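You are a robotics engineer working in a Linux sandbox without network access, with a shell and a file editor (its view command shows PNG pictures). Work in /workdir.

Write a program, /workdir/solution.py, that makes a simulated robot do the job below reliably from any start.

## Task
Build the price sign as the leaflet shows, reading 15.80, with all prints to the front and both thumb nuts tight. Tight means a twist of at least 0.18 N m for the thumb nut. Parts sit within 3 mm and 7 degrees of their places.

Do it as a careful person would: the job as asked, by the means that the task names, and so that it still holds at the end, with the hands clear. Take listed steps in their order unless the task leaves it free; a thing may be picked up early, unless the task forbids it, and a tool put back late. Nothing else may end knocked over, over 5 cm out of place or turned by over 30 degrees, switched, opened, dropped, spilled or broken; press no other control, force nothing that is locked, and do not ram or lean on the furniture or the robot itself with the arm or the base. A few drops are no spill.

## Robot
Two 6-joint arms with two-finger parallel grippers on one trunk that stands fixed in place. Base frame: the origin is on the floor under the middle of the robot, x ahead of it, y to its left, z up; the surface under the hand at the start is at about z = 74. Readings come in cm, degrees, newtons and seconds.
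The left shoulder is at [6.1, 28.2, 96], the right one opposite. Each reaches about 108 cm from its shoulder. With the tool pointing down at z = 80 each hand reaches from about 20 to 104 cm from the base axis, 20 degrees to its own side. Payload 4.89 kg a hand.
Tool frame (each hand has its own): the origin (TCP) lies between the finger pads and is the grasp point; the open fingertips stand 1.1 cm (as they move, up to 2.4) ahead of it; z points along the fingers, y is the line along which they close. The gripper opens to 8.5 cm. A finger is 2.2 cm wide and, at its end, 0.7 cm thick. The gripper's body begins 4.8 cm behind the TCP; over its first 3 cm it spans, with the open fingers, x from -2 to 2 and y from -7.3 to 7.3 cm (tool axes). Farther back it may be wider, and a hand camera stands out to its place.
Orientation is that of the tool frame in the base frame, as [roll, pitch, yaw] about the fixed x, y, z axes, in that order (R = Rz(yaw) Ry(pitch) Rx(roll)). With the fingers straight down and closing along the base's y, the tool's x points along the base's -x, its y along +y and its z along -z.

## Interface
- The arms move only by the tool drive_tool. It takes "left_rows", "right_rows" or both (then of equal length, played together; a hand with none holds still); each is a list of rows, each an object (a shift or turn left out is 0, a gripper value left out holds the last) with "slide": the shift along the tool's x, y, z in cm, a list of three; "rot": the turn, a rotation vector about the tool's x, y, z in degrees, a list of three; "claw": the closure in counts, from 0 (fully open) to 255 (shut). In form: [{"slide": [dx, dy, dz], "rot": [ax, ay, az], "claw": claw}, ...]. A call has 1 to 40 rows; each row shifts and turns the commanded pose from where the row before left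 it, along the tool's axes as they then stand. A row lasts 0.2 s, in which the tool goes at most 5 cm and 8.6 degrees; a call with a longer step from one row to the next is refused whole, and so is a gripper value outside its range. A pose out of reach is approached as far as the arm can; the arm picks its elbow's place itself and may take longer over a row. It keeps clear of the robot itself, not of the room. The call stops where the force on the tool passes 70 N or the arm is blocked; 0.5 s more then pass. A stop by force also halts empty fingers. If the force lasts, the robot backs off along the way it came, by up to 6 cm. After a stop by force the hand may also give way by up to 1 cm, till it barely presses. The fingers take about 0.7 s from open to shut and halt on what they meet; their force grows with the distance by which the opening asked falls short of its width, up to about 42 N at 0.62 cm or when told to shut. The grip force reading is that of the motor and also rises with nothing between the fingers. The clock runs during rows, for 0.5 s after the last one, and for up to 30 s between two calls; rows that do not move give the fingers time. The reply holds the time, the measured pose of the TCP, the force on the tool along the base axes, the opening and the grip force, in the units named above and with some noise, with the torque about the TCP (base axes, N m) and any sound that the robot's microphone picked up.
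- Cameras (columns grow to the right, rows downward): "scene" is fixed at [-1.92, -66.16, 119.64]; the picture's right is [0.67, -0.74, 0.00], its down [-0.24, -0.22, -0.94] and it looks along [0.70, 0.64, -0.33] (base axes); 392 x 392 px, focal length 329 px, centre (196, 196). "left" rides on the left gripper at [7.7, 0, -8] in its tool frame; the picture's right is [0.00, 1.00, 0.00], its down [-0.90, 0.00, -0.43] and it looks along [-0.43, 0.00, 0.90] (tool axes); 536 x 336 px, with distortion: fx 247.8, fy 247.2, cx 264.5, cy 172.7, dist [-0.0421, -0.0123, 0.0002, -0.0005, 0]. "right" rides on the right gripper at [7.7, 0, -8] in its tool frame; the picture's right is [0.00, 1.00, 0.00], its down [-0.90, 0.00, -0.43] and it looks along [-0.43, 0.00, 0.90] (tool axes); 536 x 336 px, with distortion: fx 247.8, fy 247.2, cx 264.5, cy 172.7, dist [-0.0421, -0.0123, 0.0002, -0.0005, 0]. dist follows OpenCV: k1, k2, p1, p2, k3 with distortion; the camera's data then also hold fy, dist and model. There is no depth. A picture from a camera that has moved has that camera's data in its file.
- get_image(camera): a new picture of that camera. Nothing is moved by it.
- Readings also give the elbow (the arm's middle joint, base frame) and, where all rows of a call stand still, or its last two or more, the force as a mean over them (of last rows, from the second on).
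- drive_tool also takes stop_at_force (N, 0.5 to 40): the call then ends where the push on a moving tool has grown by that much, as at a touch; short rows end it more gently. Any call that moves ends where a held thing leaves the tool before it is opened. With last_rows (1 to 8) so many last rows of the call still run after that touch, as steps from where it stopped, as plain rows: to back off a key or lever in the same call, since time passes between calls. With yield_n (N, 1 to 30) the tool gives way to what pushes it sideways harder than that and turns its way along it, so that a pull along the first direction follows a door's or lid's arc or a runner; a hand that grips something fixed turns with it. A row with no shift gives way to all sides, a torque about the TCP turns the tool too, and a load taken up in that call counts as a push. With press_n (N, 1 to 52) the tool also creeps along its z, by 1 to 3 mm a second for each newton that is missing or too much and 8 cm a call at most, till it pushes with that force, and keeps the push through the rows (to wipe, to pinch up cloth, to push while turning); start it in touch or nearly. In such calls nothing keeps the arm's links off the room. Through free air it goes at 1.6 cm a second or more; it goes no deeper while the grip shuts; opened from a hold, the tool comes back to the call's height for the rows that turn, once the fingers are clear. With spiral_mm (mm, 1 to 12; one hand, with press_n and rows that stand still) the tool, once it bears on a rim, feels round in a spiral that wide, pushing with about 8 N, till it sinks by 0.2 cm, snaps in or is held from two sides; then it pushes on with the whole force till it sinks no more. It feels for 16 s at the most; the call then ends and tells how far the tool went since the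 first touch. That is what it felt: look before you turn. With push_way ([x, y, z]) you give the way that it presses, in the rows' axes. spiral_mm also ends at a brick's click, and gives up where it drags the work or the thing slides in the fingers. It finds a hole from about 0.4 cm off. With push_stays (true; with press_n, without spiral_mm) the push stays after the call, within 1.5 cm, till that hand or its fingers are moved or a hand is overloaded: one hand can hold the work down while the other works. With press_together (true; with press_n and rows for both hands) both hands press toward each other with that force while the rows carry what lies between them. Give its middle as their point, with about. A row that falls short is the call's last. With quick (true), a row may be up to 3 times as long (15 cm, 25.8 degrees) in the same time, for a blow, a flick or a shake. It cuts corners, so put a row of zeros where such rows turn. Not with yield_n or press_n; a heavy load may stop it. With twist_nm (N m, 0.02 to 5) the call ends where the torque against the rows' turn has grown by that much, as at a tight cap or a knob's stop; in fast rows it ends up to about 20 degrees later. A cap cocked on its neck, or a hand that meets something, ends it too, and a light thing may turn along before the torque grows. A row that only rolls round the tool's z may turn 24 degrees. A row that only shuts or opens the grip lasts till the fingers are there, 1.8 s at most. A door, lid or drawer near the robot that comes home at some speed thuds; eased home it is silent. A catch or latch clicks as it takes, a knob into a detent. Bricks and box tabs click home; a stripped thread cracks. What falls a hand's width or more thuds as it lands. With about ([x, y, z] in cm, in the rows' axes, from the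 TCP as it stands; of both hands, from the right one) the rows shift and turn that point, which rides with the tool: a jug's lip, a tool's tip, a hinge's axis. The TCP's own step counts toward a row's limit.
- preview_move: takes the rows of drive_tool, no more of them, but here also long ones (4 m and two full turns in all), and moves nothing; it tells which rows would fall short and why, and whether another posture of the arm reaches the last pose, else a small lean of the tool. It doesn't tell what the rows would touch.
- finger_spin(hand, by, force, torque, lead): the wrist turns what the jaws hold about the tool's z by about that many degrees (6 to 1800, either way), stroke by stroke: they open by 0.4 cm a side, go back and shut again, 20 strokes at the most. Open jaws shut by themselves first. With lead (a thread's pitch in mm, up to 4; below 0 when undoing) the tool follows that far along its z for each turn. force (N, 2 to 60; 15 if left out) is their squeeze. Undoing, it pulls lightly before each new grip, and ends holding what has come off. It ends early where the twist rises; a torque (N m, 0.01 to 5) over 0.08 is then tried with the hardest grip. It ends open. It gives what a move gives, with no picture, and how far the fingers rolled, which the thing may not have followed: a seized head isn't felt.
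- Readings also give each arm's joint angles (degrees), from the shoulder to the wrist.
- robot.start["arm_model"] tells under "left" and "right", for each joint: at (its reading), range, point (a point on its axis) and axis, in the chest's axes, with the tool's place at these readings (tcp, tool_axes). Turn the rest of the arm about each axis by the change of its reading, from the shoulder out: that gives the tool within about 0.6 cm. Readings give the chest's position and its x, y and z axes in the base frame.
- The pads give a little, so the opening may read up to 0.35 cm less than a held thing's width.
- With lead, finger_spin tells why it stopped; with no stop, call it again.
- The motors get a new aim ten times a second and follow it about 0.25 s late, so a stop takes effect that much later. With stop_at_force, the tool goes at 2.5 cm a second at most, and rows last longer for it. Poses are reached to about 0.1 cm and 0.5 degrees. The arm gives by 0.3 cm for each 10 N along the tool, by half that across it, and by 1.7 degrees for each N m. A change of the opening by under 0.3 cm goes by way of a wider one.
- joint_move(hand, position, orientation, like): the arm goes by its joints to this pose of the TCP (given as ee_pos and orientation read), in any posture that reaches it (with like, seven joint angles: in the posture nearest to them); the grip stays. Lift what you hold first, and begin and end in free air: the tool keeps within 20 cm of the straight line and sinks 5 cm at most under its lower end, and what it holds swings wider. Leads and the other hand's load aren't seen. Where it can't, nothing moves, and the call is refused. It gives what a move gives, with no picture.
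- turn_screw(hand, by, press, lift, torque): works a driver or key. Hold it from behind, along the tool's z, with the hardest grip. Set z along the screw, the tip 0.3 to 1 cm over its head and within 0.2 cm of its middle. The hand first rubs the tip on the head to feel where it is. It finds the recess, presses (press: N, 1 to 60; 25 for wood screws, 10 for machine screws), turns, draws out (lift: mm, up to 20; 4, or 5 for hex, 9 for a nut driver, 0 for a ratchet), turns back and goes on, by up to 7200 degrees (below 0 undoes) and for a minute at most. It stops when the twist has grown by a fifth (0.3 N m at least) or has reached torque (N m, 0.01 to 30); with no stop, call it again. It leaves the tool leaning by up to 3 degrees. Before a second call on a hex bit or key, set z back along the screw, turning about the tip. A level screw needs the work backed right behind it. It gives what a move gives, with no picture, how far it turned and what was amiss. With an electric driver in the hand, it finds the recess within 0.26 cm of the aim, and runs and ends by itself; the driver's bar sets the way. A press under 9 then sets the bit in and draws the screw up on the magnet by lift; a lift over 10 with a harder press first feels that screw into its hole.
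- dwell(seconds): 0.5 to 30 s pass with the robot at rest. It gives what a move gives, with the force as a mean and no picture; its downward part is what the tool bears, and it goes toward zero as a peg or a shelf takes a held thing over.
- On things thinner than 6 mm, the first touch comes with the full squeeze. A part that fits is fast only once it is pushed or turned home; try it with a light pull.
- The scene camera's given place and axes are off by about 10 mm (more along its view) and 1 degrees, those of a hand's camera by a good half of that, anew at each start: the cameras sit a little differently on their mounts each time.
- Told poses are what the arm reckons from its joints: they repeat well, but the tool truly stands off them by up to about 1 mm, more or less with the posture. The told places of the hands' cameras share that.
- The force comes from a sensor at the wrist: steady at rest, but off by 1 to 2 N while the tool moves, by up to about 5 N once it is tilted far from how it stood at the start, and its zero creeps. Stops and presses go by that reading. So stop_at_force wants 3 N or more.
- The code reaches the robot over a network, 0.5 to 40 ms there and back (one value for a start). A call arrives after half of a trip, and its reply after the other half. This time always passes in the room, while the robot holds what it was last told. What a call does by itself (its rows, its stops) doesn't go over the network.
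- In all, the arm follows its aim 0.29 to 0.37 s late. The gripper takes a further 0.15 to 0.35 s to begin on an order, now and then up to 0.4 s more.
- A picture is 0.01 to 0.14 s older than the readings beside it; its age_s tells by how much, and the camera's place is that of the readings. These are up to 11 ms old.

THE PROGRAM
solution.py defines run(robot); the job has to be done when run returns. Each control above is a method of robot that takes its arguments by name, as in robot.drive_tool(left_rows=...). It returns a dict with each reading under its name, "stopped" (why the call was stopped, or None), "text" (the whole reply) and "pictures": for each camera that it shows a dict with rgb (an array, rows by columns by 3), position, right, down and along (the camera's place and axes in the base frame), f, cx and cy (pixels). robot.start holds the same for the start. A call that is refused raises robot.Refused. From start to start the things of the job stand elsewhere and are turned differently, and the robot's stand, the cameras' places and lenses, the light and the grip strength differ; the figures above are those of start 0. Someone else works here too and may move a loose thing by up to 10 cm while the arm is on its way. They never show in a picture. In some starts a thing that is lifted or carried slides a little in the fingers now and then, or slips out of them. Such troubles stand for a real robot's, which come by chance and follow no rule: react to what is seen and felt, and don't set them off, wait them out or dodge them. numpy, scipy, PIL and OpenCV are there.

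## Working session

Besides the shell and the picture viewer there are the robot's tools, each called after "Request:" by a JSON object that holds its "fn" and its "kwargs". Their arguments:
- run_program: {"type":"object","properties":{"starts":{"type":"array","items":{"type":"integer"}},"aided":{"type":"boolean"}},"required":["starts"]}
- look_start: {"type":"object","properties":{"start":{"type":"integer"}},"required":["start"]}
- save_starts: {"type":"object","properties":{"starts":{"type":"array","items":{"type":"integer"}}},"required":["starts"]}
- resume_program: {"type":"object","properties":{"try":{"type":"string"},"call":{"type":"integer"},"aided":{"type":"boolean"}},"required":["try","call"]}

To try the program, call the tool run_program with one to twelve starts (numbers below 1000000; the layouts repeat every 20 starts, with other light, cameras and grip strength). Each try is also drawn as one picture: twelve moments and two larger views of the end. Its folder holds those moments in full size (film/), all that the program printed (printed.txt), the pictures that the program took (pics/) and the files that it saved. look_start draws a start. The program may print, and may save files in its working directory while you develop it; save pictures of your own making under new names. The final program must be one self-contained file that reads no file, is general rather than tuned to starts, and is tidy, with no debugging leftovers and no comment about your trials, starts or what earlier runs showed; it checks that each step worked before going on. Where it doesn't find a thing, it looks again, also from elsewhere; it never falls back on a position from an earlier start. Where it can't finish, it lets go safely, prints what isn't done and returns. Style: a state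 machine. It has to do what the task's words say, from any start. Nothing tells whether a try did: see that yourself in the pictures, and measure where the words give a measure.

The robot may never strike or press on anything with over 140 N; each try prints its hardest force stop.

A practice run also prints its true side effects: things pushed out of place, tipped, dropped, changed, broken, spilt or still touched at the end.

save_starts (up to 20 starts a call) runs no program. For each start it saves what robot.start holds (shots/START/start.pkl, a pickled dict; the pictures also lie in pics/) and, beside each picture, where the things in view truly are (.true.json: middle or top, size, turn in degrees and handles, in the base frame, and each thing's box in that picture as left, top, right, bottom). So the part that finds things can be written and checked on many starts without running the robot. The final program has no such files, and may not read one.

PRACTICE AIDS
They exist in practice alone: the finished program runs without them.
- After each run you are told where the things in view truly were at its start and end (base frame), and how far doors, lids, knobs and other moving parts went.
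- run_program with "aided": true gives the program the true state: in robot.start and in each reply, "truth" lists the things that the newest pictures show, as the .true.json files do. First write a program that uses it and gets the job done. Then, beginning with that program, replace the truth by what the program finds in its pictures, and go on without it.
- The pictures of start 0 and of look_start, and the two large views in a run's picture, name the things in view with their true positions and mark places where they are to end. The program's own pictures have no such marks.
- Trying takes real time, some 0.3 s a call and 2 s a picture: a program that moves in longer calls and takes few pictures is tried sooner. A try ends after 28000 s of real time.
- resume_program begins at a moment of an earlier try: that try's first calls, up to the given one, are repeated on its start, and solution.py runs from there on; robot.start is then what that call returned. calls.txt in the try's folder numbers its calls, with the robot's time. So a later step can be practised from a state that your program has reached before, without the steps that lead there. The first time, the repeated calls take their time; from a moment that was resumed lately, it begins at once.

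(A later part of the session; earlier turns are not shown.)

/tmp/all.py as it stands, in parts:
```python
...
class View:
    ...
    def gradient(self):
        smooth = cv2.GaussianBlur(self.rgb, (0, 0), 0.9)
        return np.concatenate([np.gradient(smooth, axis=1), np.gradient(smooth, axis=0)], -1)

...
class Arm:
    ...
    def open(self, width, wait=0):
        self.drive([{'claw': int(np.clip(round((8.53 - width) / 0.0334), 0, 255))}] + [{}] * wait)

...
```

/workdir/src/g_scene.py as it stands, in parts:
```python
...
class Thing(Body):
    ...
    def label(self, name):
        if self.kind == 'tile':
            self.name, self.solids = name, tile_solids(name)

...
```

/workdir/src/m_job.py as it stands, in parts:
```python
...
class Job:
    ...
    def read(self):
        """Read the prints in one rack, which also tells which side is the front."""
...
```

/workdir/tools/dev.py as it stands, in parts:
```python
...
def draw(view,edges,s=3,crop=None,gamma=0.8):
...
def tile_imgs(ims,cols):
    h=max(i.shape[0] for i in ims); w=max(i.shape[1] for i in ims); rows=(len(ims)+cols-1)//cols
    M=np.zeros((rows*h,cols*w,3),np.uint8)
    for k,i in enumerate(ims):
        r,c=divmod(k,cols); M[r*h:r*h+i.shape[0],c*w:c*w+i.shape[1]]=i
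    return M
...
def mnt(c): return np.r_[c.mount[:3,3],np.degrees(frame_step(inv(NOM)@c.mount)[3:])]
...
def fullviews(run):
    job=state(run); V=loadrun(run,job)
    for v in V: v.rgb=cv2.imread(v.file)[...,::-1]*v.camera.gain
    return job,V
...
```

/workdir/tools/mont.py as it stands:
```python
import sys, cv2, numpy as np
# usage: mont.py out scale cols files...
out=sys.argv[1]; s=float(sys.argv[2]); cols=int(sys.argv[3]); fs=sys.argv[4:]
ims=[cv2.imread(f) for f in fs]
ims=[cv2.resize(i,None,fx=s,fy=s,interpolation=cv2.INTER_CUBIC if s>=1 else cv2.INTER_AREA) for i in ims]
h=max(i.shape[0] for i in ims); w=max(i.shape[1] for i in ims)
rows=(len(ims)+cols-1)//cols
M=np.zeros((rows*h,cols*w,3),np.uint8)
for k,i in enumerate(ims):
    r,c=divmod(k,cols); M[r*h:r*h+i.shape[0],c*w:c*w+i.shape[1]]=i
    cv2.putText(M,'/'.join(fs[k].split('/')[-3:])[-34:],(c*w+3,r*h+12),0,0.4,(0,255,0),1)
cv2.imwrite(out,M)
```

```bash
cd /workdir && cat src/b_vision.py src/f_map.py
```

```text
# ---------------------------------------------------------------- shapes and pictures

COLOURS = {
    'table': (150, 143, 130), 'orange': (205, 100, 25), 'black': (52, 54, 58),
    'yellow': (175, 165, 30), 'red': (170, 30, 30), 'white': (195, 195, 195),
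    'wood': (145, 115, 72), 'teal': (25, 70, 70), 'steel': (165, 172, 184), 'mirror': (200, 187, 168),
    'brass': (125, 100, 35), 'paper': (280, 280, 292), 'hole': (20, 14, 10), 'unknown': (0, 0, 0),
    'figures': (280, 280, 292),
}
MATERIALS = list(COLOURS)
PALETTE = np.array([COLOURS[m] for m in MATERIALS], float)
TABLE, STEEL, MIRROR, FIGURES, UNKNOWN = map(MATERIALS.index, ('table', 'steel', 'mirror', 'figures', 'unknown'))


class Solid:
    """A box, or a cylinder about its z, in the frame of a part."""

    def __init__(self, material, pose, half, is_round=False):
        self.material, self.pose = MATERIALS.index(material), pose
        self.half, self.is_round = np.asarray(half, float), is_round

    def moved(self, T):
        return Solid(MATERIALS[self.material], T @ self.pose, self.half, self.is_round)


def box(material, xs, ys, zs, pose=np.eye(4)):
    ends = np.sort(np.array([xs, ys, zs], float), axis=1)
    return Solid(material, pose @ frame(ends.mean(1)), (ends[:, 1] - ends[:, 0]) / 2)


def rod(material, x, y, radius, zs):
    return Solid(material, shift(x, y, np.mean(zs)), (radius, radius, abs(zs[1] - zs[0]) / 2), True)


def both(size, middle=0.0):
    return middle - size / 2, middle + size / 2


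def outline(solid, eye, spacing):
    """Points along the edges of a solid, and their directions, in the solid's own frame."""
    h, points, ways = solid.half, [], []

    def along(length):
        n = max(1, int(2 * length / spacing))
        return ((np.arange(n) + 0.5) / n * 2 - 1) * length

    if solid.is_round:
        n = max(12, int(2 * np.pi * h[0] / spacing))
        a = np.arange(n) * 2 * np.pi / n
        for z in (-h[2], h[2]):
            points.append(np.c_[h[0] * np.cos(a), h[0] * np.sin(a), np.full(n, z)])
            ways.append(np.c_[-np.sin(a), np.cos(a), np.zeros(n)])
        reach = np.hypot(eye[0], eye[1])
        if reach > h[0] and h[2] > 0.1:
            for side in (-1, 1):
                b = np.arctan2(eye[1], eye[0]) + side * np.arccos(h[0] / reach)
                z = along(h[2])
                points.append(np.c_[np.tile([h[0] * np.cos(b), h[0] * np.sin(b)], (len(z), 1)), z])
                ways.append(np.tile([0.0, 0.0, 1.0], (len(z), 1)))
    else:
        for k in range(3):
            i, j = (k + 1) % 3, (k + 2) % 3
            t = along(h[k])
            for si in (-1, 1):
                for sj in (-1, 1):
                    if h[k] > 0.08 and (si * eye[i] > h[i] or sj * eye[j] > h[j]):
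                        p = np.empty((len(t), 3))
                        p[:, k], p[:, i], p[:, j] = t, si * h[i], sj * h[j]
                        points.append(p)
                        ways.append(np.tile(np.eye(3)[k], (len(t), 1)))
    if not points:
        return np.empty((0, 3)), np.empty((0, 3))
    return np.vstack(points), np.vstack(ways)


def cast(eye, rays, placed):
    """For each ray the depth, material and face normal of the first of the (pose, solid) pairs met."""
    depth = np.full(len(rays), np.inf)
    material = np.full(len(rays), TABLE)
    normal = np.tile([0.0, 0.0, 1.0], (len(rays), 1))
    lengths = (rays ** 2).sum(1)
    for pose, solid in placed:
        T, h = pose @ solid.pose, solid.half
        to = T[:3, 3] - eye
        near = np.flatnonzero(to @ to - (rays @ to) ** 2 / lengths <= h @ h)
        if not len(near):
            continue
        o, d = -to @ T[:3, :3], rays[near] @ T[:3, :3]
        d[np.abs(d) < 1e-9] = 1e-9
        enter, leave = (-np.sign(d) * h - o) / d, (np.sign(d) * h - o) / d
        if solid.is_round:
            a, b = (d[:, :2] ** 2).sum(1), d[:, :2] @ o[:2]
            disc = b * b - a * (o[:2] @ o[:2] - h[0] ** 2)
            root = np.sqrt(np.maximum(disc, 0))
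            enter[:, 0] = enter[:, 1] = np.where(disc > 0, (-b - root) / a, np.inf)
            leave[:, 0] = leave[:, 1] = (-b + root) / a
        t, axis = enter.max(1), enter.argmax(1)
        hit = (t < leave.min(1)) & (t > 0) & (t < depth[near])
        axis, rows = axis[hit], near[hit]
        depth[rows], material[rows] = t[hit], solid.material
        normal[rows] = -np.sign(d[hit, axis])[:, None] * T[:3, :3].T[axis]
    return depth, material, normal


class Camera:
    """The lens of a hand camera, and its mount as far as it is known."""

    def __init__(self, picture, mount):
        self.focal = np.array([picture['f'], picture.get('fy', picture['f'])], float)
        self.centre = np.array([picture['cx'], picture['cy']], float) - 0.5
        self.dist = np.array(picture.get('dist', np.zeros(5)), float)
        self.size = np.array(picture['rgb'].shape[1::-1])
        self.mount = mount
        self.gain, self.balanced = np.ones(3, np.float32), False

    def balance(self, views, gain):
        """Scale the colours of these views and of all later ones."""
        self.gain, self.balanced = np.float32(gain), True
        for view in views:
            view.rgb *= self.gain

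    def bend(self, p):
        k1, k2, p1, p2, k3 = self.dist
        x, y = p[..., 0], p[..., 1]
        r2 = np.minimum(x * x + y * y, 2.5)
        gain = 1 + r2 * (k1 + r2 * (k2 + r2 * k3))
        return np.stack([x * gain + 2 * p1 * x * y + p2 * (r2 + 2 * x * x),
                         y * gain + p1 * (r2 + 2 * y * y) + 2 * p2 * x * y], -1)

    def pixels(self, points):
        z = np.maximum(points[..., 2:], 1e-3)
        return np.clip(self.bend(points[..., :2] / z), -50, 50) * self.focal + self.centre

    def rays(self, pixels):
        seen = (np.asarray(pixels, float) - self.centre) / self.focal
        p = seen.copy()
        for _ in range(8):
            p += seen - self.bend(p)
        return np.concatenate([p, np.ones_like(p[..., :1])], -1)

    def inside(self, pixels, margin=0.0):
        return ((pixels >= margin) & (pixels <= self.size - 1 - margin)).all(-1)


class View:
    """One picture, the pose of the tool that took it, and the solids (tool frame) that hide part of it."""

    def __init__(self, camera, rgb, tool, masks):
        self.camera, self.tool, self.masks = camera, tool, masks
        self.rgb = np.asarray(rgb, np.float32) * camera.gain
        self.slip = np.eye(4)

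    @property
    def pose(self):
        return self.tool @ self.slip @ self.camera.mount

    @cached_property
    def gradient(self):
        smooth = cv2.GaussianBlur(self.rgb, (0, 0), 0.9)
        return np.concatenate([np.gradient(smooth, axis=1), np.gradient(smooth, axis=0)], -1)

    def pixels(self, points):
        return self.camera.pixels(apply(inv(self.pose), points))

    def rays(self, pixels):
        return self.camera.rays(pixels) @ self.pose[:3, :3].T

    def sample(self, pixels, image=None):
        image = self.rgb if image is None else image
        flat = np.asarray(pixels, np.float32).reshape(-1, 2)
        grid = np.zeros((len(flat) // 1024 + 1, 1024, 2), np.float32)
        grid.reshape(-1, 2)[:len(flat)] = flat
        out = cv2.remap(image, grid, None, cv2.INTER_LINEAR, borderMode=cv2.BORDER_REPLICATE)
        return out.reshape((-1,) + image.shape[2:])[:len(flat)].reshape(np.shape(pixels)[:-1] + image.shape[2:])


# ---------------------------------------------------------------- finding things on the table

def open_sight(view):
    """1 where the picture shows the room, 0 where it shows the hand itself."""
    width, height = view.camera.size
    grid = np.stack(np.meshgrid(np.arange(2, width, 4), np.arange(2, height, 4)), -1)
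    depth = cast(view.pose[:3, 3], view.rays(grid.reshape(-1, 2)), [(view.tool, s) for s in view.masks])[0]
    free = cv2.erode(np.isinf(depth).reshape(grid.shape[:2]).astype(np.uint8), np.ones((3, 3)))
    return cv2.resize(free, (width, height), interpolation=cv2.INTER_NEAREST).astype(np.float32)


def ramp(value, low, high):
    return np.clip((value - low) / (high - low), 0, 1)


def tints(rgb):
    """How much each pixel, balanced on the table's colour, looks like each of the kit's colours (0 to 1)."""
    r, g, b = np.moveaxis(rgb, -1, 0)
    total = r + g + b + 20
    warm, ruddy = (r - b) / total - 0.045, (r - g) / total - 0.016
    depth, hue = np.hypot(warm, ruddy), np.degrees(np.arctan2(ruddy, warm))

    def around(middle, width):
        return ramp(np.abs(hue - middle), width + 5, width)

    yellow, red = ramp(depth, 0.08, 0.22) * around(-2, 12), ramp(depth, 0.12, 0.35) * around(52, 11)
    plain = ramp(depth, 0.2, 0.11)
    return {'orange': ramp(depth, 0.2, 0.4) * around(31, 6), 'yellow': yellow, 'red': red,
            'print': np.maximum(ramp(depth, 0.15, 0.3) * around(25, 38) * (1 - around(28, 4)), yellow),
            'brass': ramp(depth, 0.05, 0.13) * around(8, 11), 'steel': ramp(-warm, 0.03, 0.06),
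            'wood': ramp(depth, 0.04, 0.11) * ramp(depth, 0.36, 0.28) * around(22, 9),
            'teal': ramp(-ruddy, 0.04, 0.12), 'cool': ramp(-warm, 0.015, 0.04), 'plain': plain,
            'white': ramp(-warm, 0.015, 0.035) * ramp(total, 330, 430) * plain, 'table': ramp(depth, 0.04, 0.02),
            'dark': ramp(total, 370, 250) * plain * ramp(-warm, 0.0, 0.03)}


def table_colour(views):
    """The colour that the table has in these views."""
    spots, colours = [(x, y, TABLE_HEIGHT) for x in range(30, 80, 2) for y in range(-50, 52, 2)], []
    for view in views:
        pixels = view.pixels(spots)
        colours.append(view.sample(pixels)[view.camera.inside(pixels) & (view.sample(pixels, open_sight(view)) > 0.9)])
    return np.median(np.vstack(colours), 0)


class Patch:
    """A rectangle at height z that should have a tint, which a ring round it (from that far out) should lack.
    An upright one is a cut through a face that need not show in every view."""

    def __init__(self, tint, z, xs, ys, ring=0.5, upright=False):
        self.tint, self.z, self.xs, self.ys, self.ring, self.upright = tint, z, xs, ys, ring, upright

    def kernel(self, yaw, cell):
        reach = np.hypot(np.abs(self.xs).max(), np.abs(self.ys).max()) + (self.ring or 0) + 2
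        ticks = np.arange(-int(reach / cell), int(reach / cell) + 1) * cell
        c, s = np.cos(np.radians(yaw)), np.sin(np.radians(yaw))
        x, y = c * ticks + s * ticks[:, None], c * ticks[:, None] - s * ticks
        outside = np.maximum(np.maximum(self.xs[0] - x, x - self.xs[1]), np.maximum(self.ys[0] - y, y - self.ys[1]))
        inner = ramp(outside, cell / 2, -cell / 2)
        if self.ring is None:
            return (inner / inner.sum()).astype(np.float32)
        ring = ramp(np.abs(outside - self.ring - 0.6), 0.6 + cell / 2, 0.6 - cell / 2)
        return (inner / inner.sum() - ring / ring.sum()).astype(np.float32)


class Map:
    """What several views show of a stretch of the table, laid out as seen from above."""

    def __init__(self, views, xs, ys, cell=0.4):
        self.views, self.cell = views, cell
        self.xs, self.ys = np.arange(*xs, cell), np.arange(*ys, cell)
        self.sights = [open_sight(v) for v in views]
        self.tints = [tints(cv2.GaussianBlur(v.rgb, (0, 0), 0.8)) for v in views]
        self.levels = {}

    def layer(self, tint, z, power=1):
        """The mean of a tint over the level z above the table; masked where no view shows it.
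        A higher power favours the views that show the tint."""
        if z not in self.levels:
            x, y = np.meshgrid(self.xs, self.ys)
            points = np.stack([x, y, np.full_like(x, TABLE_HEIGHT + z)], -1)
            self.levels[z] = []
            for view, sight in zip(self.views, self.sights):
                pixels = view.pixels(points).astype(np.float32)
                nearness = (40 / np.linalg.norm(points - view.pose[:3, 3], axis=2)) ** 2
                self.levels[z].append((pixels, cv2.remap(sight, pixels, None, cv2.INTER_NEAREST) * nearness))
        total = sum(cv2.remap(image[tint], pixels, None, cv2.INTER_LINEAR) ** power * weight
                    for image, (pixels, weight) in zip(self.tints, self.levels[z]))
        weights = sum(weight for _, weight in self.levels[z])
        return np.ma.array((total / np.maximum(weights, 1e-3)) ** (1 / power), np.float32, mask=weights < 1e-3)

    def search(self, patches, yaws, count=1, apart=5.0, allowed=None):
        """The best places for a pattern of patches, as (score, pose on the table)."""
        layers = [self.layer(p.tint, p.z, 3 if p.upright else 1).filled(0) for p in patches]
        best, turned = np.full(layers[0].shape, -1.0), np.zeros(layers[0].shape)
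        for yaw in yaws:
            scores = [cv2.filter2D(layer, -1, p.kernel(yaw, self.cell), borderType=cv2.BORDER_CONSTANT)
                      for p, layer in zip(patches, layers)]
            score = np.prod(np.maximum(scores, 0.02), 0) ** (1 / len(patches))
            turned[score > best] = yaw
            best = np.maximum(best, score)
        x, y = np.meshgrid(self.xs, self.ys)
        if allowed is not None:
            best[~allowed(x, y)] = -1
        found = []
        for _ in range(count):
            k = np.unravel_index(best.argmax(), best.shape)
            found.append((float(best[k]), planar(x[k], y[k], TABLE_HEIGHT, turned[k])))
            best[np.hypot(x - x[k], y - y[k]) < apart] = -1
        return found


def table_edges(views):
    """The x at which the table begins, and the y at which it ends on the left, where a wall may stand."""
    def edge(area, axis, ticks, sign):
        profile = np.ma.median(area.layer('cool', 0.0), axis=axis)
        steps = sign * np.convolve(np.ma.diff(profile).filled(0), np.ones(5), 'same')
        return float(ticks[steps.argmax()] if steps.max() > 0.25 else ticks[-1 if sign > 0 else 0])

    front, left = Map(views, (14, 48), (-40, 45)), Map(views, (36, 95), (25, 90))
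    return edge(front, 0, front.xs, -1), edge(left, 1, left.ys, 1)
```

```bash
cd /workdir && cat > tools/t60.py <<'E'
import sys
exec(open('/workdir/tools/dev.py').read())
job,V=fullviews('038_start226')
for s,a in job.arms.items(): print(s,mnt(a.camera),a.camera.gain,a.camera.focal,a.camera.centre,a.camera.dist)
print([(v.call,v.label,v.side) for v in V if v.call<330])
W=[v for v in V if v.label.startswith('examine') and 290<v.call<400][:9]
cv2.imwrite('/tmp/m.png',tile_imgs([draw(v,[],1) for v in W],3))
E
python tools/t60.py
```

```text
left [ 8.656  0.078 -8.788 -0.511  0.567  0.46 ] [1.383 1.419 1.462] [247.8 247.2] [264.  172.2] [-0.042 -0.012  0.    -0.001  0.   ]
right [ 7.656 -0.194 -7.963 -0.081 -0.552 -0.443] [0.59  0.563 0.513] [247.8 247.2] [264.  172.2] [-0.042 -0.012  0.    -0.001  0.   ]
[(7, 'survey ', 'left'), (10, 'survey ', 'left'), (13, 'survey ', 'left'), (18, 'survey ', 'right'), (21, 'survey ', 'right'), (24, 'survey ', 'right'), (27, 'calibrate ', 'right'), (30, 'calibrate ', 'right'), (33, 'calibrate ', 'right'), (36, 'calibrate ', 'right'), (41, 'calibrate ', 'left'), (44, 'calibrate ', 'left'), (47, 'calibrate ', 'left'), (50, 'calibrate ', 'left'), (53, 'survey ', 'left'), (56, 'survey ', 'left'), (59, 'survey ', 'left'), (64, 'survey ', 'right'), (67, 'survey ', 'right'), (70, 'survey ', 'right'), (75, 'survey ', 'left'), (78, 'survey ', 'left'), (81, 'survey ', 'left'), (86, 'survey ', 'right'), (89, 'survey ', 'right'), (92, 'survey ', 'right'), (97, 'survey ', 'left'), (100, 'survey ', 'left'), (103, 'survey ', 'left'), (108, 'survey ', 'right'), (111, 'survey ', 'right'), (114, 'survey ', 'right'), (119, 'read ', 'left'), (122, 'read ', 'left'), (125, 'read ', 'left'), (130, 'read ', 'right'), (135, 'find 1', 'left'), (139, 'approach 1',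 'left'), (145, 'grasp 1', 'left'), (148, 'carry 1', 'left'), (151, 'insert 1', 'left'), (155, 'verify 1', 'left'), (158, 'verify 1', 'left'), (161, 'find 5', 'left'), (165, 'approach 5', 'left'), (172, 'grasp 5', 'left'), (179, 'recover 5', 'left'), (182, 'recover 5', 'left'), (186, 'examine 5', 'left'), (189, 'examine 5', 'left'), (192, 'examine 5', 'left'), (203, 'rescue 5', 'left'), (211, 'set_down 5', 'left'), (221, 'examine 5', 'left'), (224, 'examine 5', 'left'), (227, 'examine 5', 'left'), (230, 'examine 5', 'left'), (233, 'examine 5', 'left'), (237, 'approach 5', 'left'), (243, 'grasp 5', 'left'), (246, 'carry 5', 'left'), (250, 'insert 5', 'left'), (254, 'verify 5', 'left'), (257, 'verify 5', 'left'), (260, 'find .', 'left'), (264, 'approach .', 'left'), (271, 'grasp .', 'left'), (278, 'recover .', 'left'), (281, 'recover .', 'left'), (285, 'examine .', 'left'), (288, 'examine .', 'left'), (291, 'examine .', 'left'), (295, 'examine .', 'left'), (298, 'examine .', 'left'), (301, 'examine .', 'left'), (304, 'examine .', 'left'), (307, 'examine .', 'left'), (323, 'recover .', 'left'), (326, 'recover .', 'left'), (329, 'recover .', 'left')]
```

View /tmp/m.png

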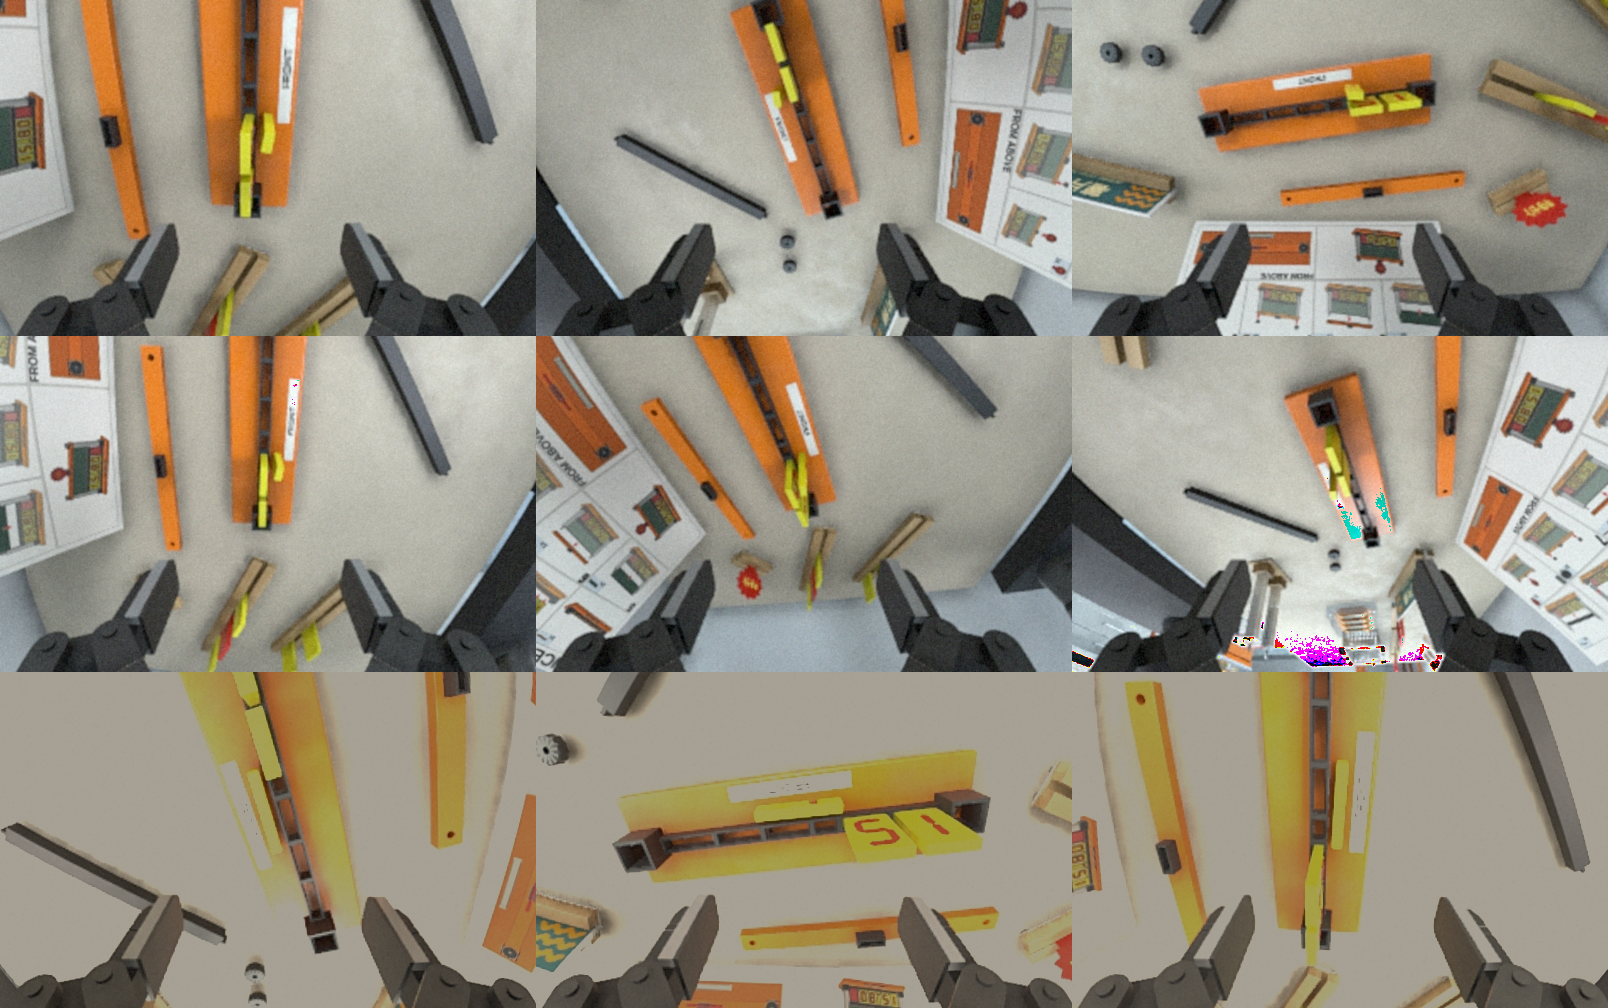

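```bash
cd /workdir && cat > tools/t61.py <<'E'
import glob,os,cv2,numpy as np
seen={}
for d in sorted(glob.glob('/workdir/runs/*_start*')):
    s=int(d.split('start')[-1]); 
    if s in seen: continue
    r=[]
    for h in('left','right'):
        f=sorted(glob.glob(f'{d}/pics/*_{h}.png'),key=lambda f:int(os.path.basename(f).split('_')[0]))
        if not f: break
        im=cv2.imread(f[0])[:220]
        r.append((np.median(im.reshape(-1,3),0)[::-1].astype(int),(im.min(2)>=250).mean().round(2),(im.max(2)>=254).mean().round(2)))
    if len(r)==2: seen[s]=r
print(len(seen))
for s,r in sorted(seen.items(),key=lambda x:-max(x[1][0][0].max(),x[1][1][0].max()))[:22]: print(s,*r)
print()
for s,r in sorted(seen.items(),key=lambda x:min(x[1][0][0].max(),x[1][1][0].max()))[:6]: print(s,*r)
E
python tools/t61.py | sed 's/np.float64//g; s/array//g'
```

```text
109
226 (([100, 101,  94]), (0.0), (0.0)) (([255, 254, 254]), (0.71), (0.74))
132 (([211, 205, 187]), (0.0), (0.1)) (([163, 165, 159]), (0.0), (0.01))
220 (([152, 154, 146]), (0.0), (0.0)) (([179, 171, 159]), (0.0), (0.0))
50 (([145, 147, 132]), (0.0), (0.0)) (([169, 156, 135]), (0.0), (0.0))
49 (([122, 112,  95]), (0.0), (0.0)) (([167, 155, 134]), (0.0), (0.0))
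124 (([119, 116, 105]), (0.0), (0.0)) (([166, 159, 139]), (0.0), (0.0))
15 (([112, 112, 105]), (0.0), (0.0)) (([163, 133, 112]), (0.0), (0.0))
164 (([124, 122, 119]), (0.0), (0.0)) (([162, 154, 146]), (0.0), (0.0))
215 (([116, 120, 112]), (0.0), (0.0)) (([162, 153, 140]), (0.0), (0.0))
221 (([119, 111, 102]), (0.0), (0.0)) (([159, 144, 134]), (0.0), (0.0))
7 (([105, 101,  92]), (0.0), (0.0)) (([154, 146, 132]), (0.0), (0.0))
144 (([152, 154, 145]), (0.0), (0.0)) (([152, 150, 137]), (0.0), (0.0))
104 (([107, 104,  93]), (0.0), (0.0)) (([153, 135, 113]), (0.0), (0.0))
204 (([101, 101, 101]), (0.0), (0.0)) (([153, 134, 119]), (0.0), (0.0))
62 (([122, 117, 102]), (0.0), (0.0)) (([152, 134, 112]), (0.0), (0.0))
0 (([130, 122, 114]), (0.0), (0.0)) (([150, 142, 129]), (0.0), (0.0))
202 (([137, 124, 108]), (0.0), (0.0)) (([150, 131, 111]), (0.0), (0.0))
130 (([133, 132, 121]), (0.0), (0.0)) (([149, 139, 116]), (0.0), (0.0))
77 (([124, 123, 107]), (0.0), (0.0)) (([148, 136, 119]), (0.0), (0.0))
219 (([143, 148, 142]), (0.0), (0.0)) (([136, 130, 118]), (0.0), (0.0))
100 (([139, 132, 117]), (0.0), (0.0)) (([147, 144, 130]), (0.0), (0.0))
143 (([139, 136, 128]), (0.0), (0.0)) (([147, 141, 128]), (0.0), (0.0))

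61 (([101,  91,  78]), (0.0), (0.0)) (([86, 79, 70]), (0.0), (0.0))
147 (([93, 83, 70]), (0.0), (0.0)) (([125, 111,  96]), (0.0), (0.0))
57 (([94, 87, 78]), (0.0), (0.0)) (([121, 118, 109]), (0.0), (0.0))
122 (([94, 92, 84]), (0.0), (0.0)) (([113, 104,  91]), (0.0), (0.0))
212 (([94, 89, 77]), (0.0), (0.0)) (([115, 103,  91]), (0.0), (0.0))
55 (([97, 94, 87]), (0.0), (0.0)) (([123, 111, 100]), (0.0), (0.0))
```

```bash
cd /workdir && ls runs/038_start226/pics | head -14; python tools/mont.py /tmp/m.png 1 3 $(ls runs/038_start226/pics/* | sort -t/ -k4 -n | head -9) runs/038_start226/film/00_0s.png
```

```text
000_left.json
000_left.png
000_right.json
000_right.png
000_scene.json
000_scene.png
001_left.json
001_left.png
002_right.json
002_right.png
008_left.json
008_left.png
011_left.json
011_left.pngTraceback (most recent call last):
  File "/workdir/tools/mont.py", line 5, in <module>
    ims=[cv2.resize(i,None,fx=s,fy=s,interpolation=cv2.INTER_CUBIC if s>=1 else cv2.INTER_AREA) for i in ims]
         ~~~~~~~~~~^^^^^^^^^^^^^^^^^^^^^^^^^^^^^^^^^^^^^^^^^^^^^^^^^^^^^^^^^^^^^^^^^^^^^^^^^^^^
cv2.error: OpenCV(4.12.0) /io/opencv/modules/imgproc/src/resize.cpp:4208: error: (-215:Assertion failed) !ssize.empty() in function 'resize'
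```

View /tmp/m.png

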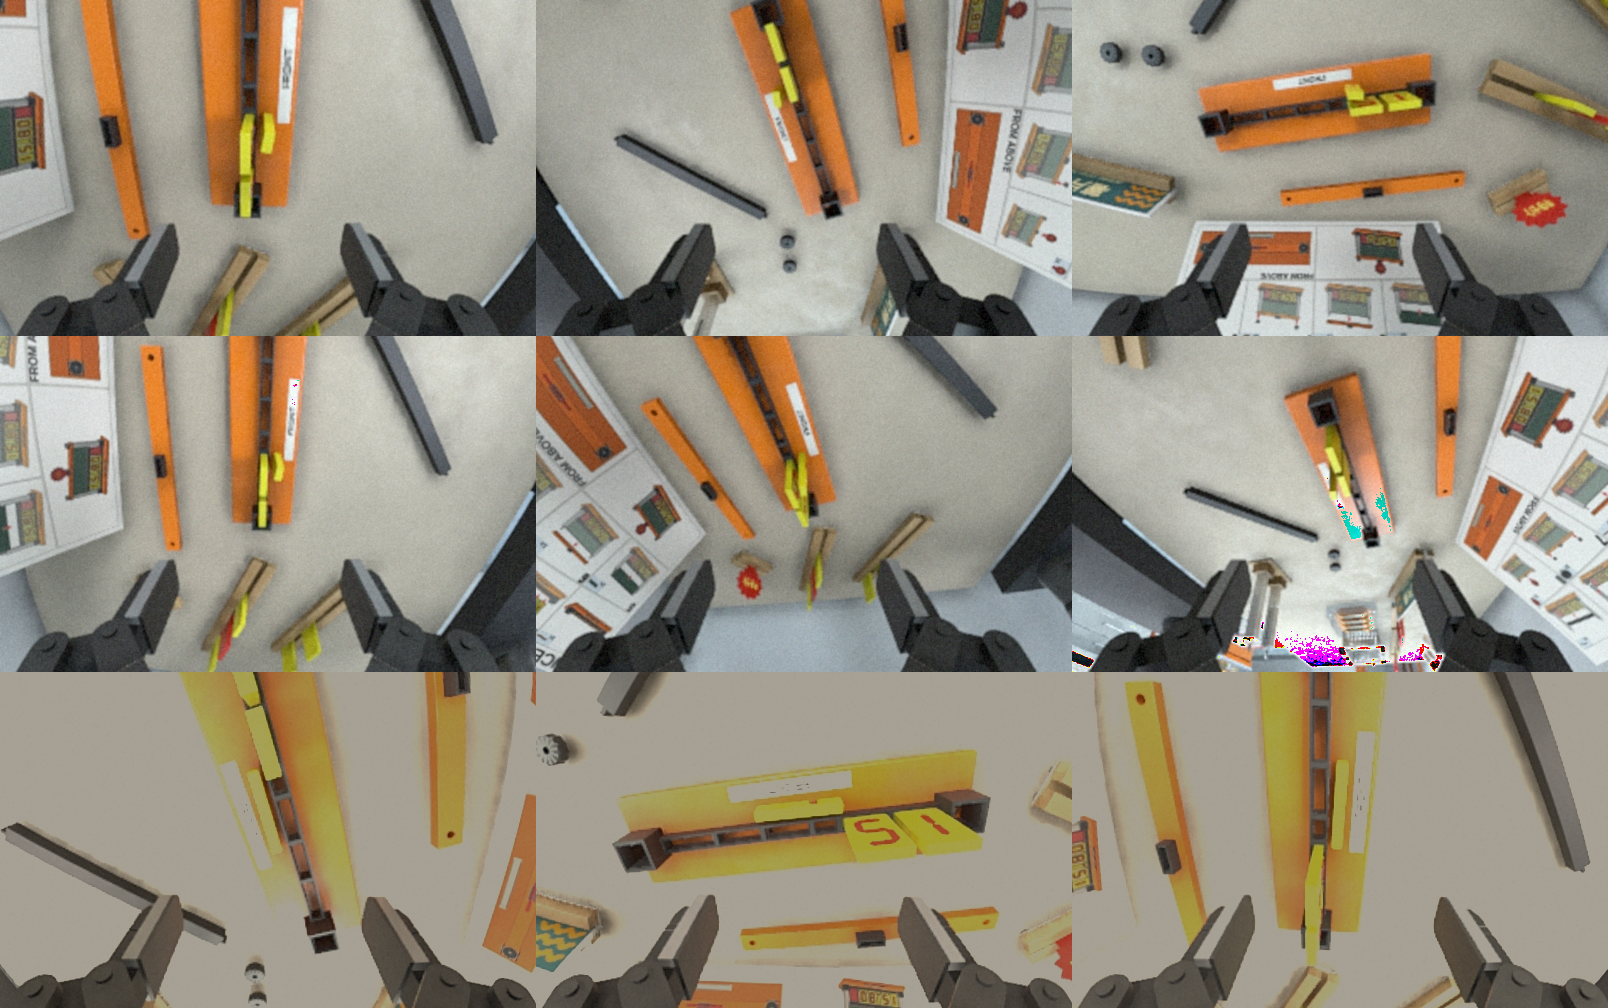

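```bash
cd /workdir && python tools/mont.py /tmp/m.png 0.8 3 $(ls runs/038_start226/pics/*.png | head -12)
```

```text
(no output)
```

View /tmp/m.png

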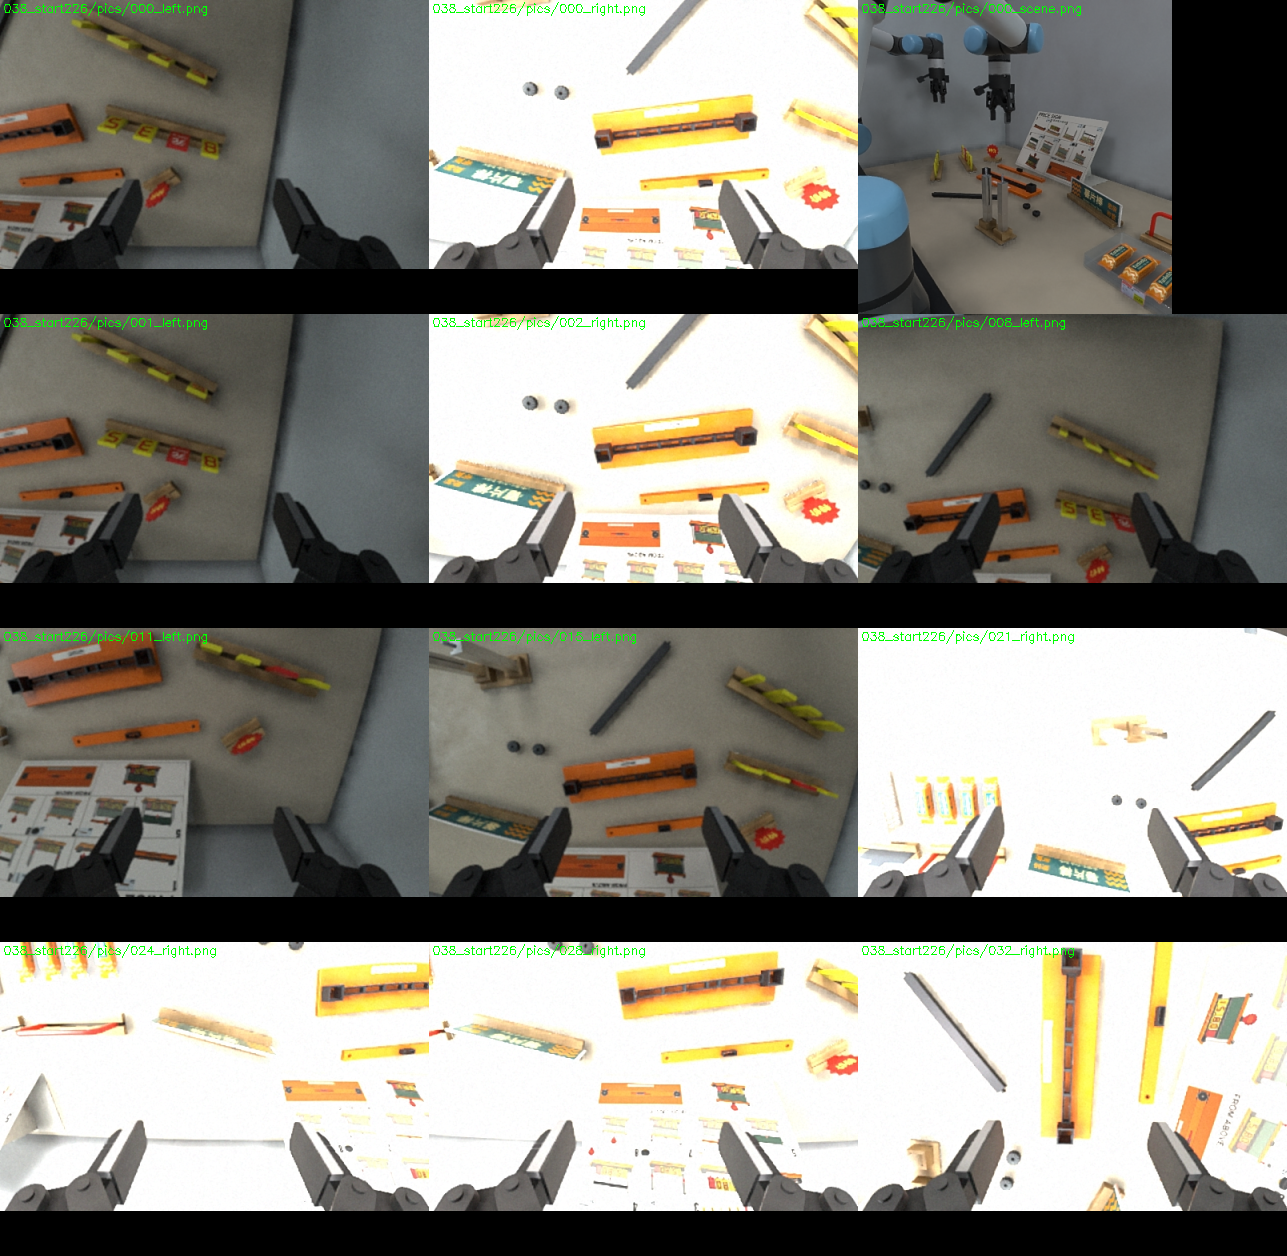

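Request:
{"fn": "save_starts", "kwargs": {"starts": [500000,500001,500002,500003,500004,500005,500006,500007,500008,500009,500010,500011,500012,500013,500014,500015,500016,500017,500018,500019]}}

```text
shots/500000: start.pkl, pics/000_scene.true.json, pics/000_right.true.json, pics/000_left.true.json
shots/500001: start.pkl, pics/000_scene.true.json, pics/000_right.true.json, pics/000_left.true.json
shots/500002: start.pkl, pics/000_scene.true.json, pics/000_right.true.json, pics/000_left.true.json
shots/500003: start.pkl, pics/000_scene.true.json, pics/000_right.true.json, pics/000_left.true.json
shots/500004: start.pkl, pics/000_scene.true.json, pics/000_right.true.json, pics/000_left.true.json
shots/500005: start.pkl, pics/000_scene.true.json, pics/000_right.true.json, pics/000_left.true.json
shots/500006: start.pkl, pics/000_scene.true.json, pics/000_right.true.json, pics/000_left.true.json
shots/500007: start.pkl, pics/000_scene.true.json, pics/000_right.true.json, pics/000_left.true.json
shots/500008: start.pkl, pics/000_scene.true.json, pics/000_right.true.json, pics/000_left.true.json
shots/500009: start.pkl, pics/000_scene.true.json, pics/000_right.true.json, pics/000_left.true.json
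shots/500010: start.pkl, pics/000_scene.true.json, pics/000_right.true.json, pics/000_left.true.json
shots/500011: start.pkl, pics/000_scene.true.json, pics/000_right.true.json, pics/000_left.true.json
shots/500012: start.pkl, pics/000_scene.true.json, pics/000_right.true.json, pics/000_left.true.json
shots/500013: start.pkl, pics/000_scene.true.json, pics/000_right.true.json, pics/000_left.true.json
shots/500014: start.pkl, pics/000_scene.true.json, pics/000_right.true.json, pics/000_left.true.json
shots/500015: start.pkl, pics/000_scene.true.json, pics/000_right.true.json, pics/000_left.true.json
shots/500016: start.pkl, pics/000_scene.true.json, pics/000_right.true.json, pics/000_left.true.json
shots/500017: start.pkl, pics/000_scene.true.json, pics/000_right.true.json, pics/000_left.true.json
shots/500018: start.pkl, pics/000_scene.true.json, pics/000_right.true.json, pics/000_left.true.json
shots/500019: start.pkl, pics/000_scene.true.json, pics/000_right.true.json, pics/000_left.true.json
```

Request:
{"fn": "save_starts", "kwargs": {"starts": [500020,500021,500022,500023,500024,500025,500026,500027,500028,500029,500030,500031,500032,500033,500034,500035,500036,500037,500038,500039]}}

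```text
shots/500020: start.pkl, pics/000_scene.true.json, pics/000_right.true.json, pics/000_left.true.json
shots/500021: start.pkl, pics/000_scene.true.json, pics/000_right.true.json, pics/000_left.true.json
shots/500022: start.pkl, pics/000_scene.true.json, pics/000_right.true.json, pics/000_left.true.json
shots/500023: start.pkl, pics/000_scene.true.json, pics/000_right.true.json, pics/000_left.true.json
shots/500024: start.pkl, pics/000_scene.true.json, pics/000_right.true.json, pics/000_left.true.json
shots/500025: start.pkl, pics/000_scene.true.json, pics/000_right.true.json, pics/000_left.true.json
shots/500026: start.pkl, pics/000_scene.true.json, pics/000_right.true.json, pics/000_left.true.json
shots/500027: start.pkl, pics/000_scene.true.json, pics/000_right.true.json, pics/000_left.true.json
shots/500028: start.pkl, pics/000_scene.true.json, pics/000_right.true.json, pics/000_left.true.json
shots/500029: start.pkl, pics/000_scene.true.json, pics/000_right.true.json, pics/000_left.true.json
shots/500030: start.pkl, pics/000_scene.true.json, pics/000_right.true.json, pics/000_left.true.json
shots/500031: start.pkl, pics/000_scene.true.json, pics/000_right.true.json, pics/000_left.true.json
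shots/500032: start.pkl, pics/000_scene.true.json, pics/000_right.true.json, pics/000_left.true.json
shots/500033: start.pkl, pics/000_scene.true.json, pics/000_right.true.json, pics/000_left.true.json
shots/500034: start.pkl, pics/000_scene.true.json, pics/000_right.true.json, pics/000_left.true.json
shots/500035: start.pkl, pics/000_scene.true.json, pics/000_right.true.json, pics/000_left.true.json
shots/500036: start.pkl, pics/000_scene.true.json, pics/000_right.true.json, pics/000_left.true.json
shots/500037: start.pkl, pics/000_scene.true.json, pics/000_right.true.json, pics/000_left.true.json
shots/500038: start.pkl, pics/000_scene.true.json, pics/000_right.true.json, pics/000_left.true.json
shots/500039: start.pkl, pics/000_scene.true.json, pics/000_right.true.json, pics/000_left.true.json
```

Request:
{"fn": "save_starts", "kwargs": {"starts": [500040,500041,500042,500043,500044,500045,500046,500047,500048,500049,500050,500051,500052,500053,500054,500055,500056,500057,500058,500059]}}

```text
shots/500040: start.pkl, pics/000_scene.true.json, pics/000_right.true.json, pics/000_left.true.json
shots/500041: start.pkl, pics/000_scene.true.json, pics/000_right.true.json, pics/000_left.true.json
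shots/500042: start.pkl, pics/000_scene.true.json, pics/000_right.true.json, pics/000_left.true.json
shots/500043: start.pkl, pics/000_scene.true.json, pics/000_right.true.json, pics/000_left.true.json
shots/500044: start.pkl, pics/000_scene.true.json, pics/000_right.true.json, pics/000_left.true.json
shots/500045: start.pkl, pics/000_scene.true.json, pics/000_right.true.json, pics/000_left.true.json
shots/500046: start.pkl, pics/000_scene.true.json, pics/000_right.true.json, pics/000_left.true.json
shots/500047: start.pkl, pics/000_scene.true.json, pics/000_right.true.json, pics/000_left.true.json
shots/500048: start.pkl, pics/000_scene.true.json, pics/000_right.true.json, pics/000_left.true.json
shots/500049: start.pkl, pics/000_scene.true.json, pics/000_right.true.json, pics/000_left.true.json
shots/500050: start.pkl, pics/000_scene.true.json, pics/000_right.true.json, pics/000_left.true.json
shots/500051: start.pkl, pics/000_scene.true.json, pics/000_right.true.json, pics/000_left.true.json
shots/500052: start.pkl, pics/000_scene.true.json, pics/000_right.true.json, pics/000_left.true.json
shots/500053: start.pkl, pics/000_scene.true.json, pics/000_right.true.json, pics/000_left.true.json
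shots/500054: start.pkl, pics/000_scene.true.json, pics/000_right.true.json, pics/000_left.true.json
shots/500055: start.pkl, pics/000_scene.true.json, pics/000_right.true.json, pics/000_left.true.json
shots/500056: start.pkl, pics/000_scene.true.json, pics/000_right.true.json, pics/000_left.true.json
shots/500057: start.pkl, pics/000_scene.true.json, pics/000_right.true.json, pics/000_left.true.json
shots/500058: start.pkl, pics/000_scene.true.json, pics/000_right.true.json, pics/000_left.true.json
shots/500059: start.pkl, pics/000_scene.true.json, pics/000_right.true.json, pics/000_left.true.json
```

Request:
{"fn": "save_starts", "kwargs": {"starts": [500060,500061,500062,500063,500064,500065,500066,500067,500068,500069,500070,500071,500072,500073,500074,500075,500076,500077,500078,500079]}}

```text
shots/500060: start.pkl, pics/000_scene.true.json, pics/000_right.true.json, pics/000_left.true.json
shots/500061: start.pkl, pics/000_scene.true.json, pics/000_right.true.json, pics/000_left.true.json
shots/500062: start.pkl, pics/000_scene.true.json, pics/000_right.true.json, pics/000_left.true.json
shots/500063: start.pkl, pics/000_scene.true.json, pics/000_right.true.json, pics/000_left.true.json
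shots/500064: start.pkl, pics/000_scene.true.json, pics/000_right.true.json, pics/000_left.true.json
shots/500065: start.pkl, pics/000_scene.true.json, pics/000_right.true.json, pics/000_left.true.json
shots/500066: start.pkl, pics/000_scene.true.json, pics/000_right.true.json, pics/000_left.true.json
shots/500067: start.pkl, pics/000_scene.true.json, pics/000_right.true.json, pics/000_left.true.json
shots/500068: start.pkl, pics/000_scene.true.json, pics/000_right.true.json, pics/000_left.true.json
shots/500069: start.pkl, pics/000_scene.true.json, pics/000_right.true.json, pics/000_left.true.json
shots/500070: start.pkl, pics/000_scene.true.json, pics/000_right.true.json, pics/000_left.true.json
shots/500071: start.pkl, pics/000_scene.true.json, pics/000_right.true.json, pics/000_left.true.json
shots/500072: start.pkl, pics/000_scene.true.json, pics/000_right.true.json, pics/000_left.true.json
shots/500073: start.pkl, pics/000_scene.true.json, pics/000_right.true.json, pics/000_left.true.json
shots/500074: start.pkl, pics/000_scene.true.json, pics/000_right.true.json, pics/000_left.true.json
shots/500075: start.pkl, pics/000_scene.true.json, pics/000_right.true.json, pics/000_left.true.json
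shots/500076: start.pkl, pics/000_scene.true.json, pics/000_right.true.json, pics/000_left.true.json
shots/500077: start.pkl, pics/000_scene.true.json, pics/000_right.true.json, pics/000_left.true.json
shots/500078: start.pkl, pics/000_scene.true.json, pics/000_right.true.json, pics/000_left.true.json
shots/500079: start.pkl, pics/000_scene.true.json, pics/000_right.true.json, pics/000_left.true.json
```

Request:
{"fn": "save_starts", "kwargs": {"starts": [500080,500081,500082,500083,500084,500085,500086,500087,500088,500089,500090,500091,500092,500093,500094,500095,500096,500097,500098,500099]}}

```text
shots/500080: start.pkl, pics/000_scene.true.json, pics/000_right.true.json, pics/000_left.true.json
shots/500081: start.pkl, pics/000_scene.true.json, pics/000_right.true.json, pics/000_left.true.json
shots/500082: start.pkl, pics/000_scene.true.json, pics/000_right.true.json, pics/000_left.true.json
shots/500083: start.pkl, pics/000_scene.true.json, pics/000_right.true.json, pics/000_left.true.json
shots/500084: start.pkl, pics/000_scene.true.json, pics/000_right.true.json, pics/000_left.true.json
shots/500085: start.pkl, pics/000_scene.true.json, pics/000_right.true.json, pics/000_left.true.json
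shots/500086: start.pkl, pics/000_scene.true.json, pics/000_right.true.json, pics/000_left.true.json
shots/500087: start.pkl, pics/000_scene.true.json, pics/000_right.true.json, pics/000_left.true.json
shots/500088: start.pkl, pics/000_scene.true.json, pics/000_right.true.json, pics/000_left.true.json
shots/500089: start.pkl, pics/000_scene.true.json, pics/000_right.true.json, pics/000_left.true.json
shots/500090: start.pkl, pics/000_scene.true.json, pics/000_right.true.json, pics/000_left.true.json
shots/500091: start.pkl, pics/000_scene.true.json, pics/000_right.true.json, pics/000_left.true.json
shots/500092: start.pkl, pics/000_scene.true.json, pics/000_right.true.json, pics/000_left.true.json
shots/500093: start.pkl, pics/000_scene.true.json, pics/000_right.true.json, pics/000_left.true.json
shots/500094: start.pkl, pics/000_scene.true.json, pics/000_right.true.json, pics/000_left.true.json
shots/500095: start.pkl, pics/000_scene.true.json, pics/000_right.true.json, pics/000_left.true.json
shots/500096: start.pkl, pics/000_scene.true.json, pics/000_right.true.json, pics/000_left.true.json
shots/500097: start.pkl, pics/000_scene.true.json, pics/000_right.true.json, pics/000_left.true.json
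shots/500098: start.pkl, pics/000_scene.true.json, pics/000_right.true.json, pics/000_left.true.json
shots/500099: start.pkl, pics/000_scene.true.json, pics/000_right.true.json, pics/000_left.true.json
```

```bash
cd /workdir && cat > tools/t62.py <<'E'
import glob,os,cv2,numpy as np
R=[]
for d in sorted(glob.glob('/workdir/shots/5000*')):
    for h in('left','right'):
        im=cv2.imread(f'{d}/pics/000_{h}.png'); m=np.median(im[:220].reshape(-1,3),0)[::-1].astype(int)
        g=im.astype(np.float32).mean(2); noise=np.median(np.abs(g-cv2.medianBlur(g,3))[:220]); 
        sharp=np.quantile(np.hypot(*np.gradient(cv2.GaussianBlur(g,(0,0),.5))),.995)/m.mean()
        R.append((m.max(),d[-6:],h,m,round(float(noise),2),round(float(sharp),2),round(m[0]/m[2],2)))
R.sort(key=lambda r:-r[0])
for r in R[:8]+R[-4:]: print(*r[1:])
print('cast',[(r[1],r[2],r[6]) for r in sorted(R,key=lambda r:r[6])[:2]+sorted(R,key=lambda r:r[6])[-2:]])
print('sharp',[(r[1],r[2],r[5]) for r in sorted(R,key=lambda r:r[5])[:4]], np.median([r[5] for r in R]))
E
python tools/t62.py | sed 's/np.float64//g'
```

```text
500090 right [172 158 144] 0.67 0.29 1.19
500055 right [163 149 126] 0.33 0.32 1.29
500040 right [161 153 142] 0.67 0.22 1.13
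500064 right [160 158 146] 0.33 0.19 1.1
500067 right [159 145 127] 0.67 0.25 1.25
500093 right [159 141 117] 0.67 0.3 1.36
500094 right [159 146 125] 0.67 0.27 1.27
500084 left [158 150 141] 0.67 0.23 1.12
500047 left [89 91 86] 0.33 0.28 1.03
500066 left [90 89 84] 0.33 0.21 1.07
500010 left [87 89 86] 0.67 0.27 1.01
500014 left [87 88 80] 0.33 0.3 1.09
cast [('500027', 'left', (0.94)), ('500045', 'left', (0.99)), ('500026', 'left', (1.42)), ('500035', 'right', (1.45))]
sharp [('500064', 'right', 0.19), ('500022', 'left', 0.2), ('500085', 'right', 0.2), ('500093', 'left', 0.21)] 0.27
```

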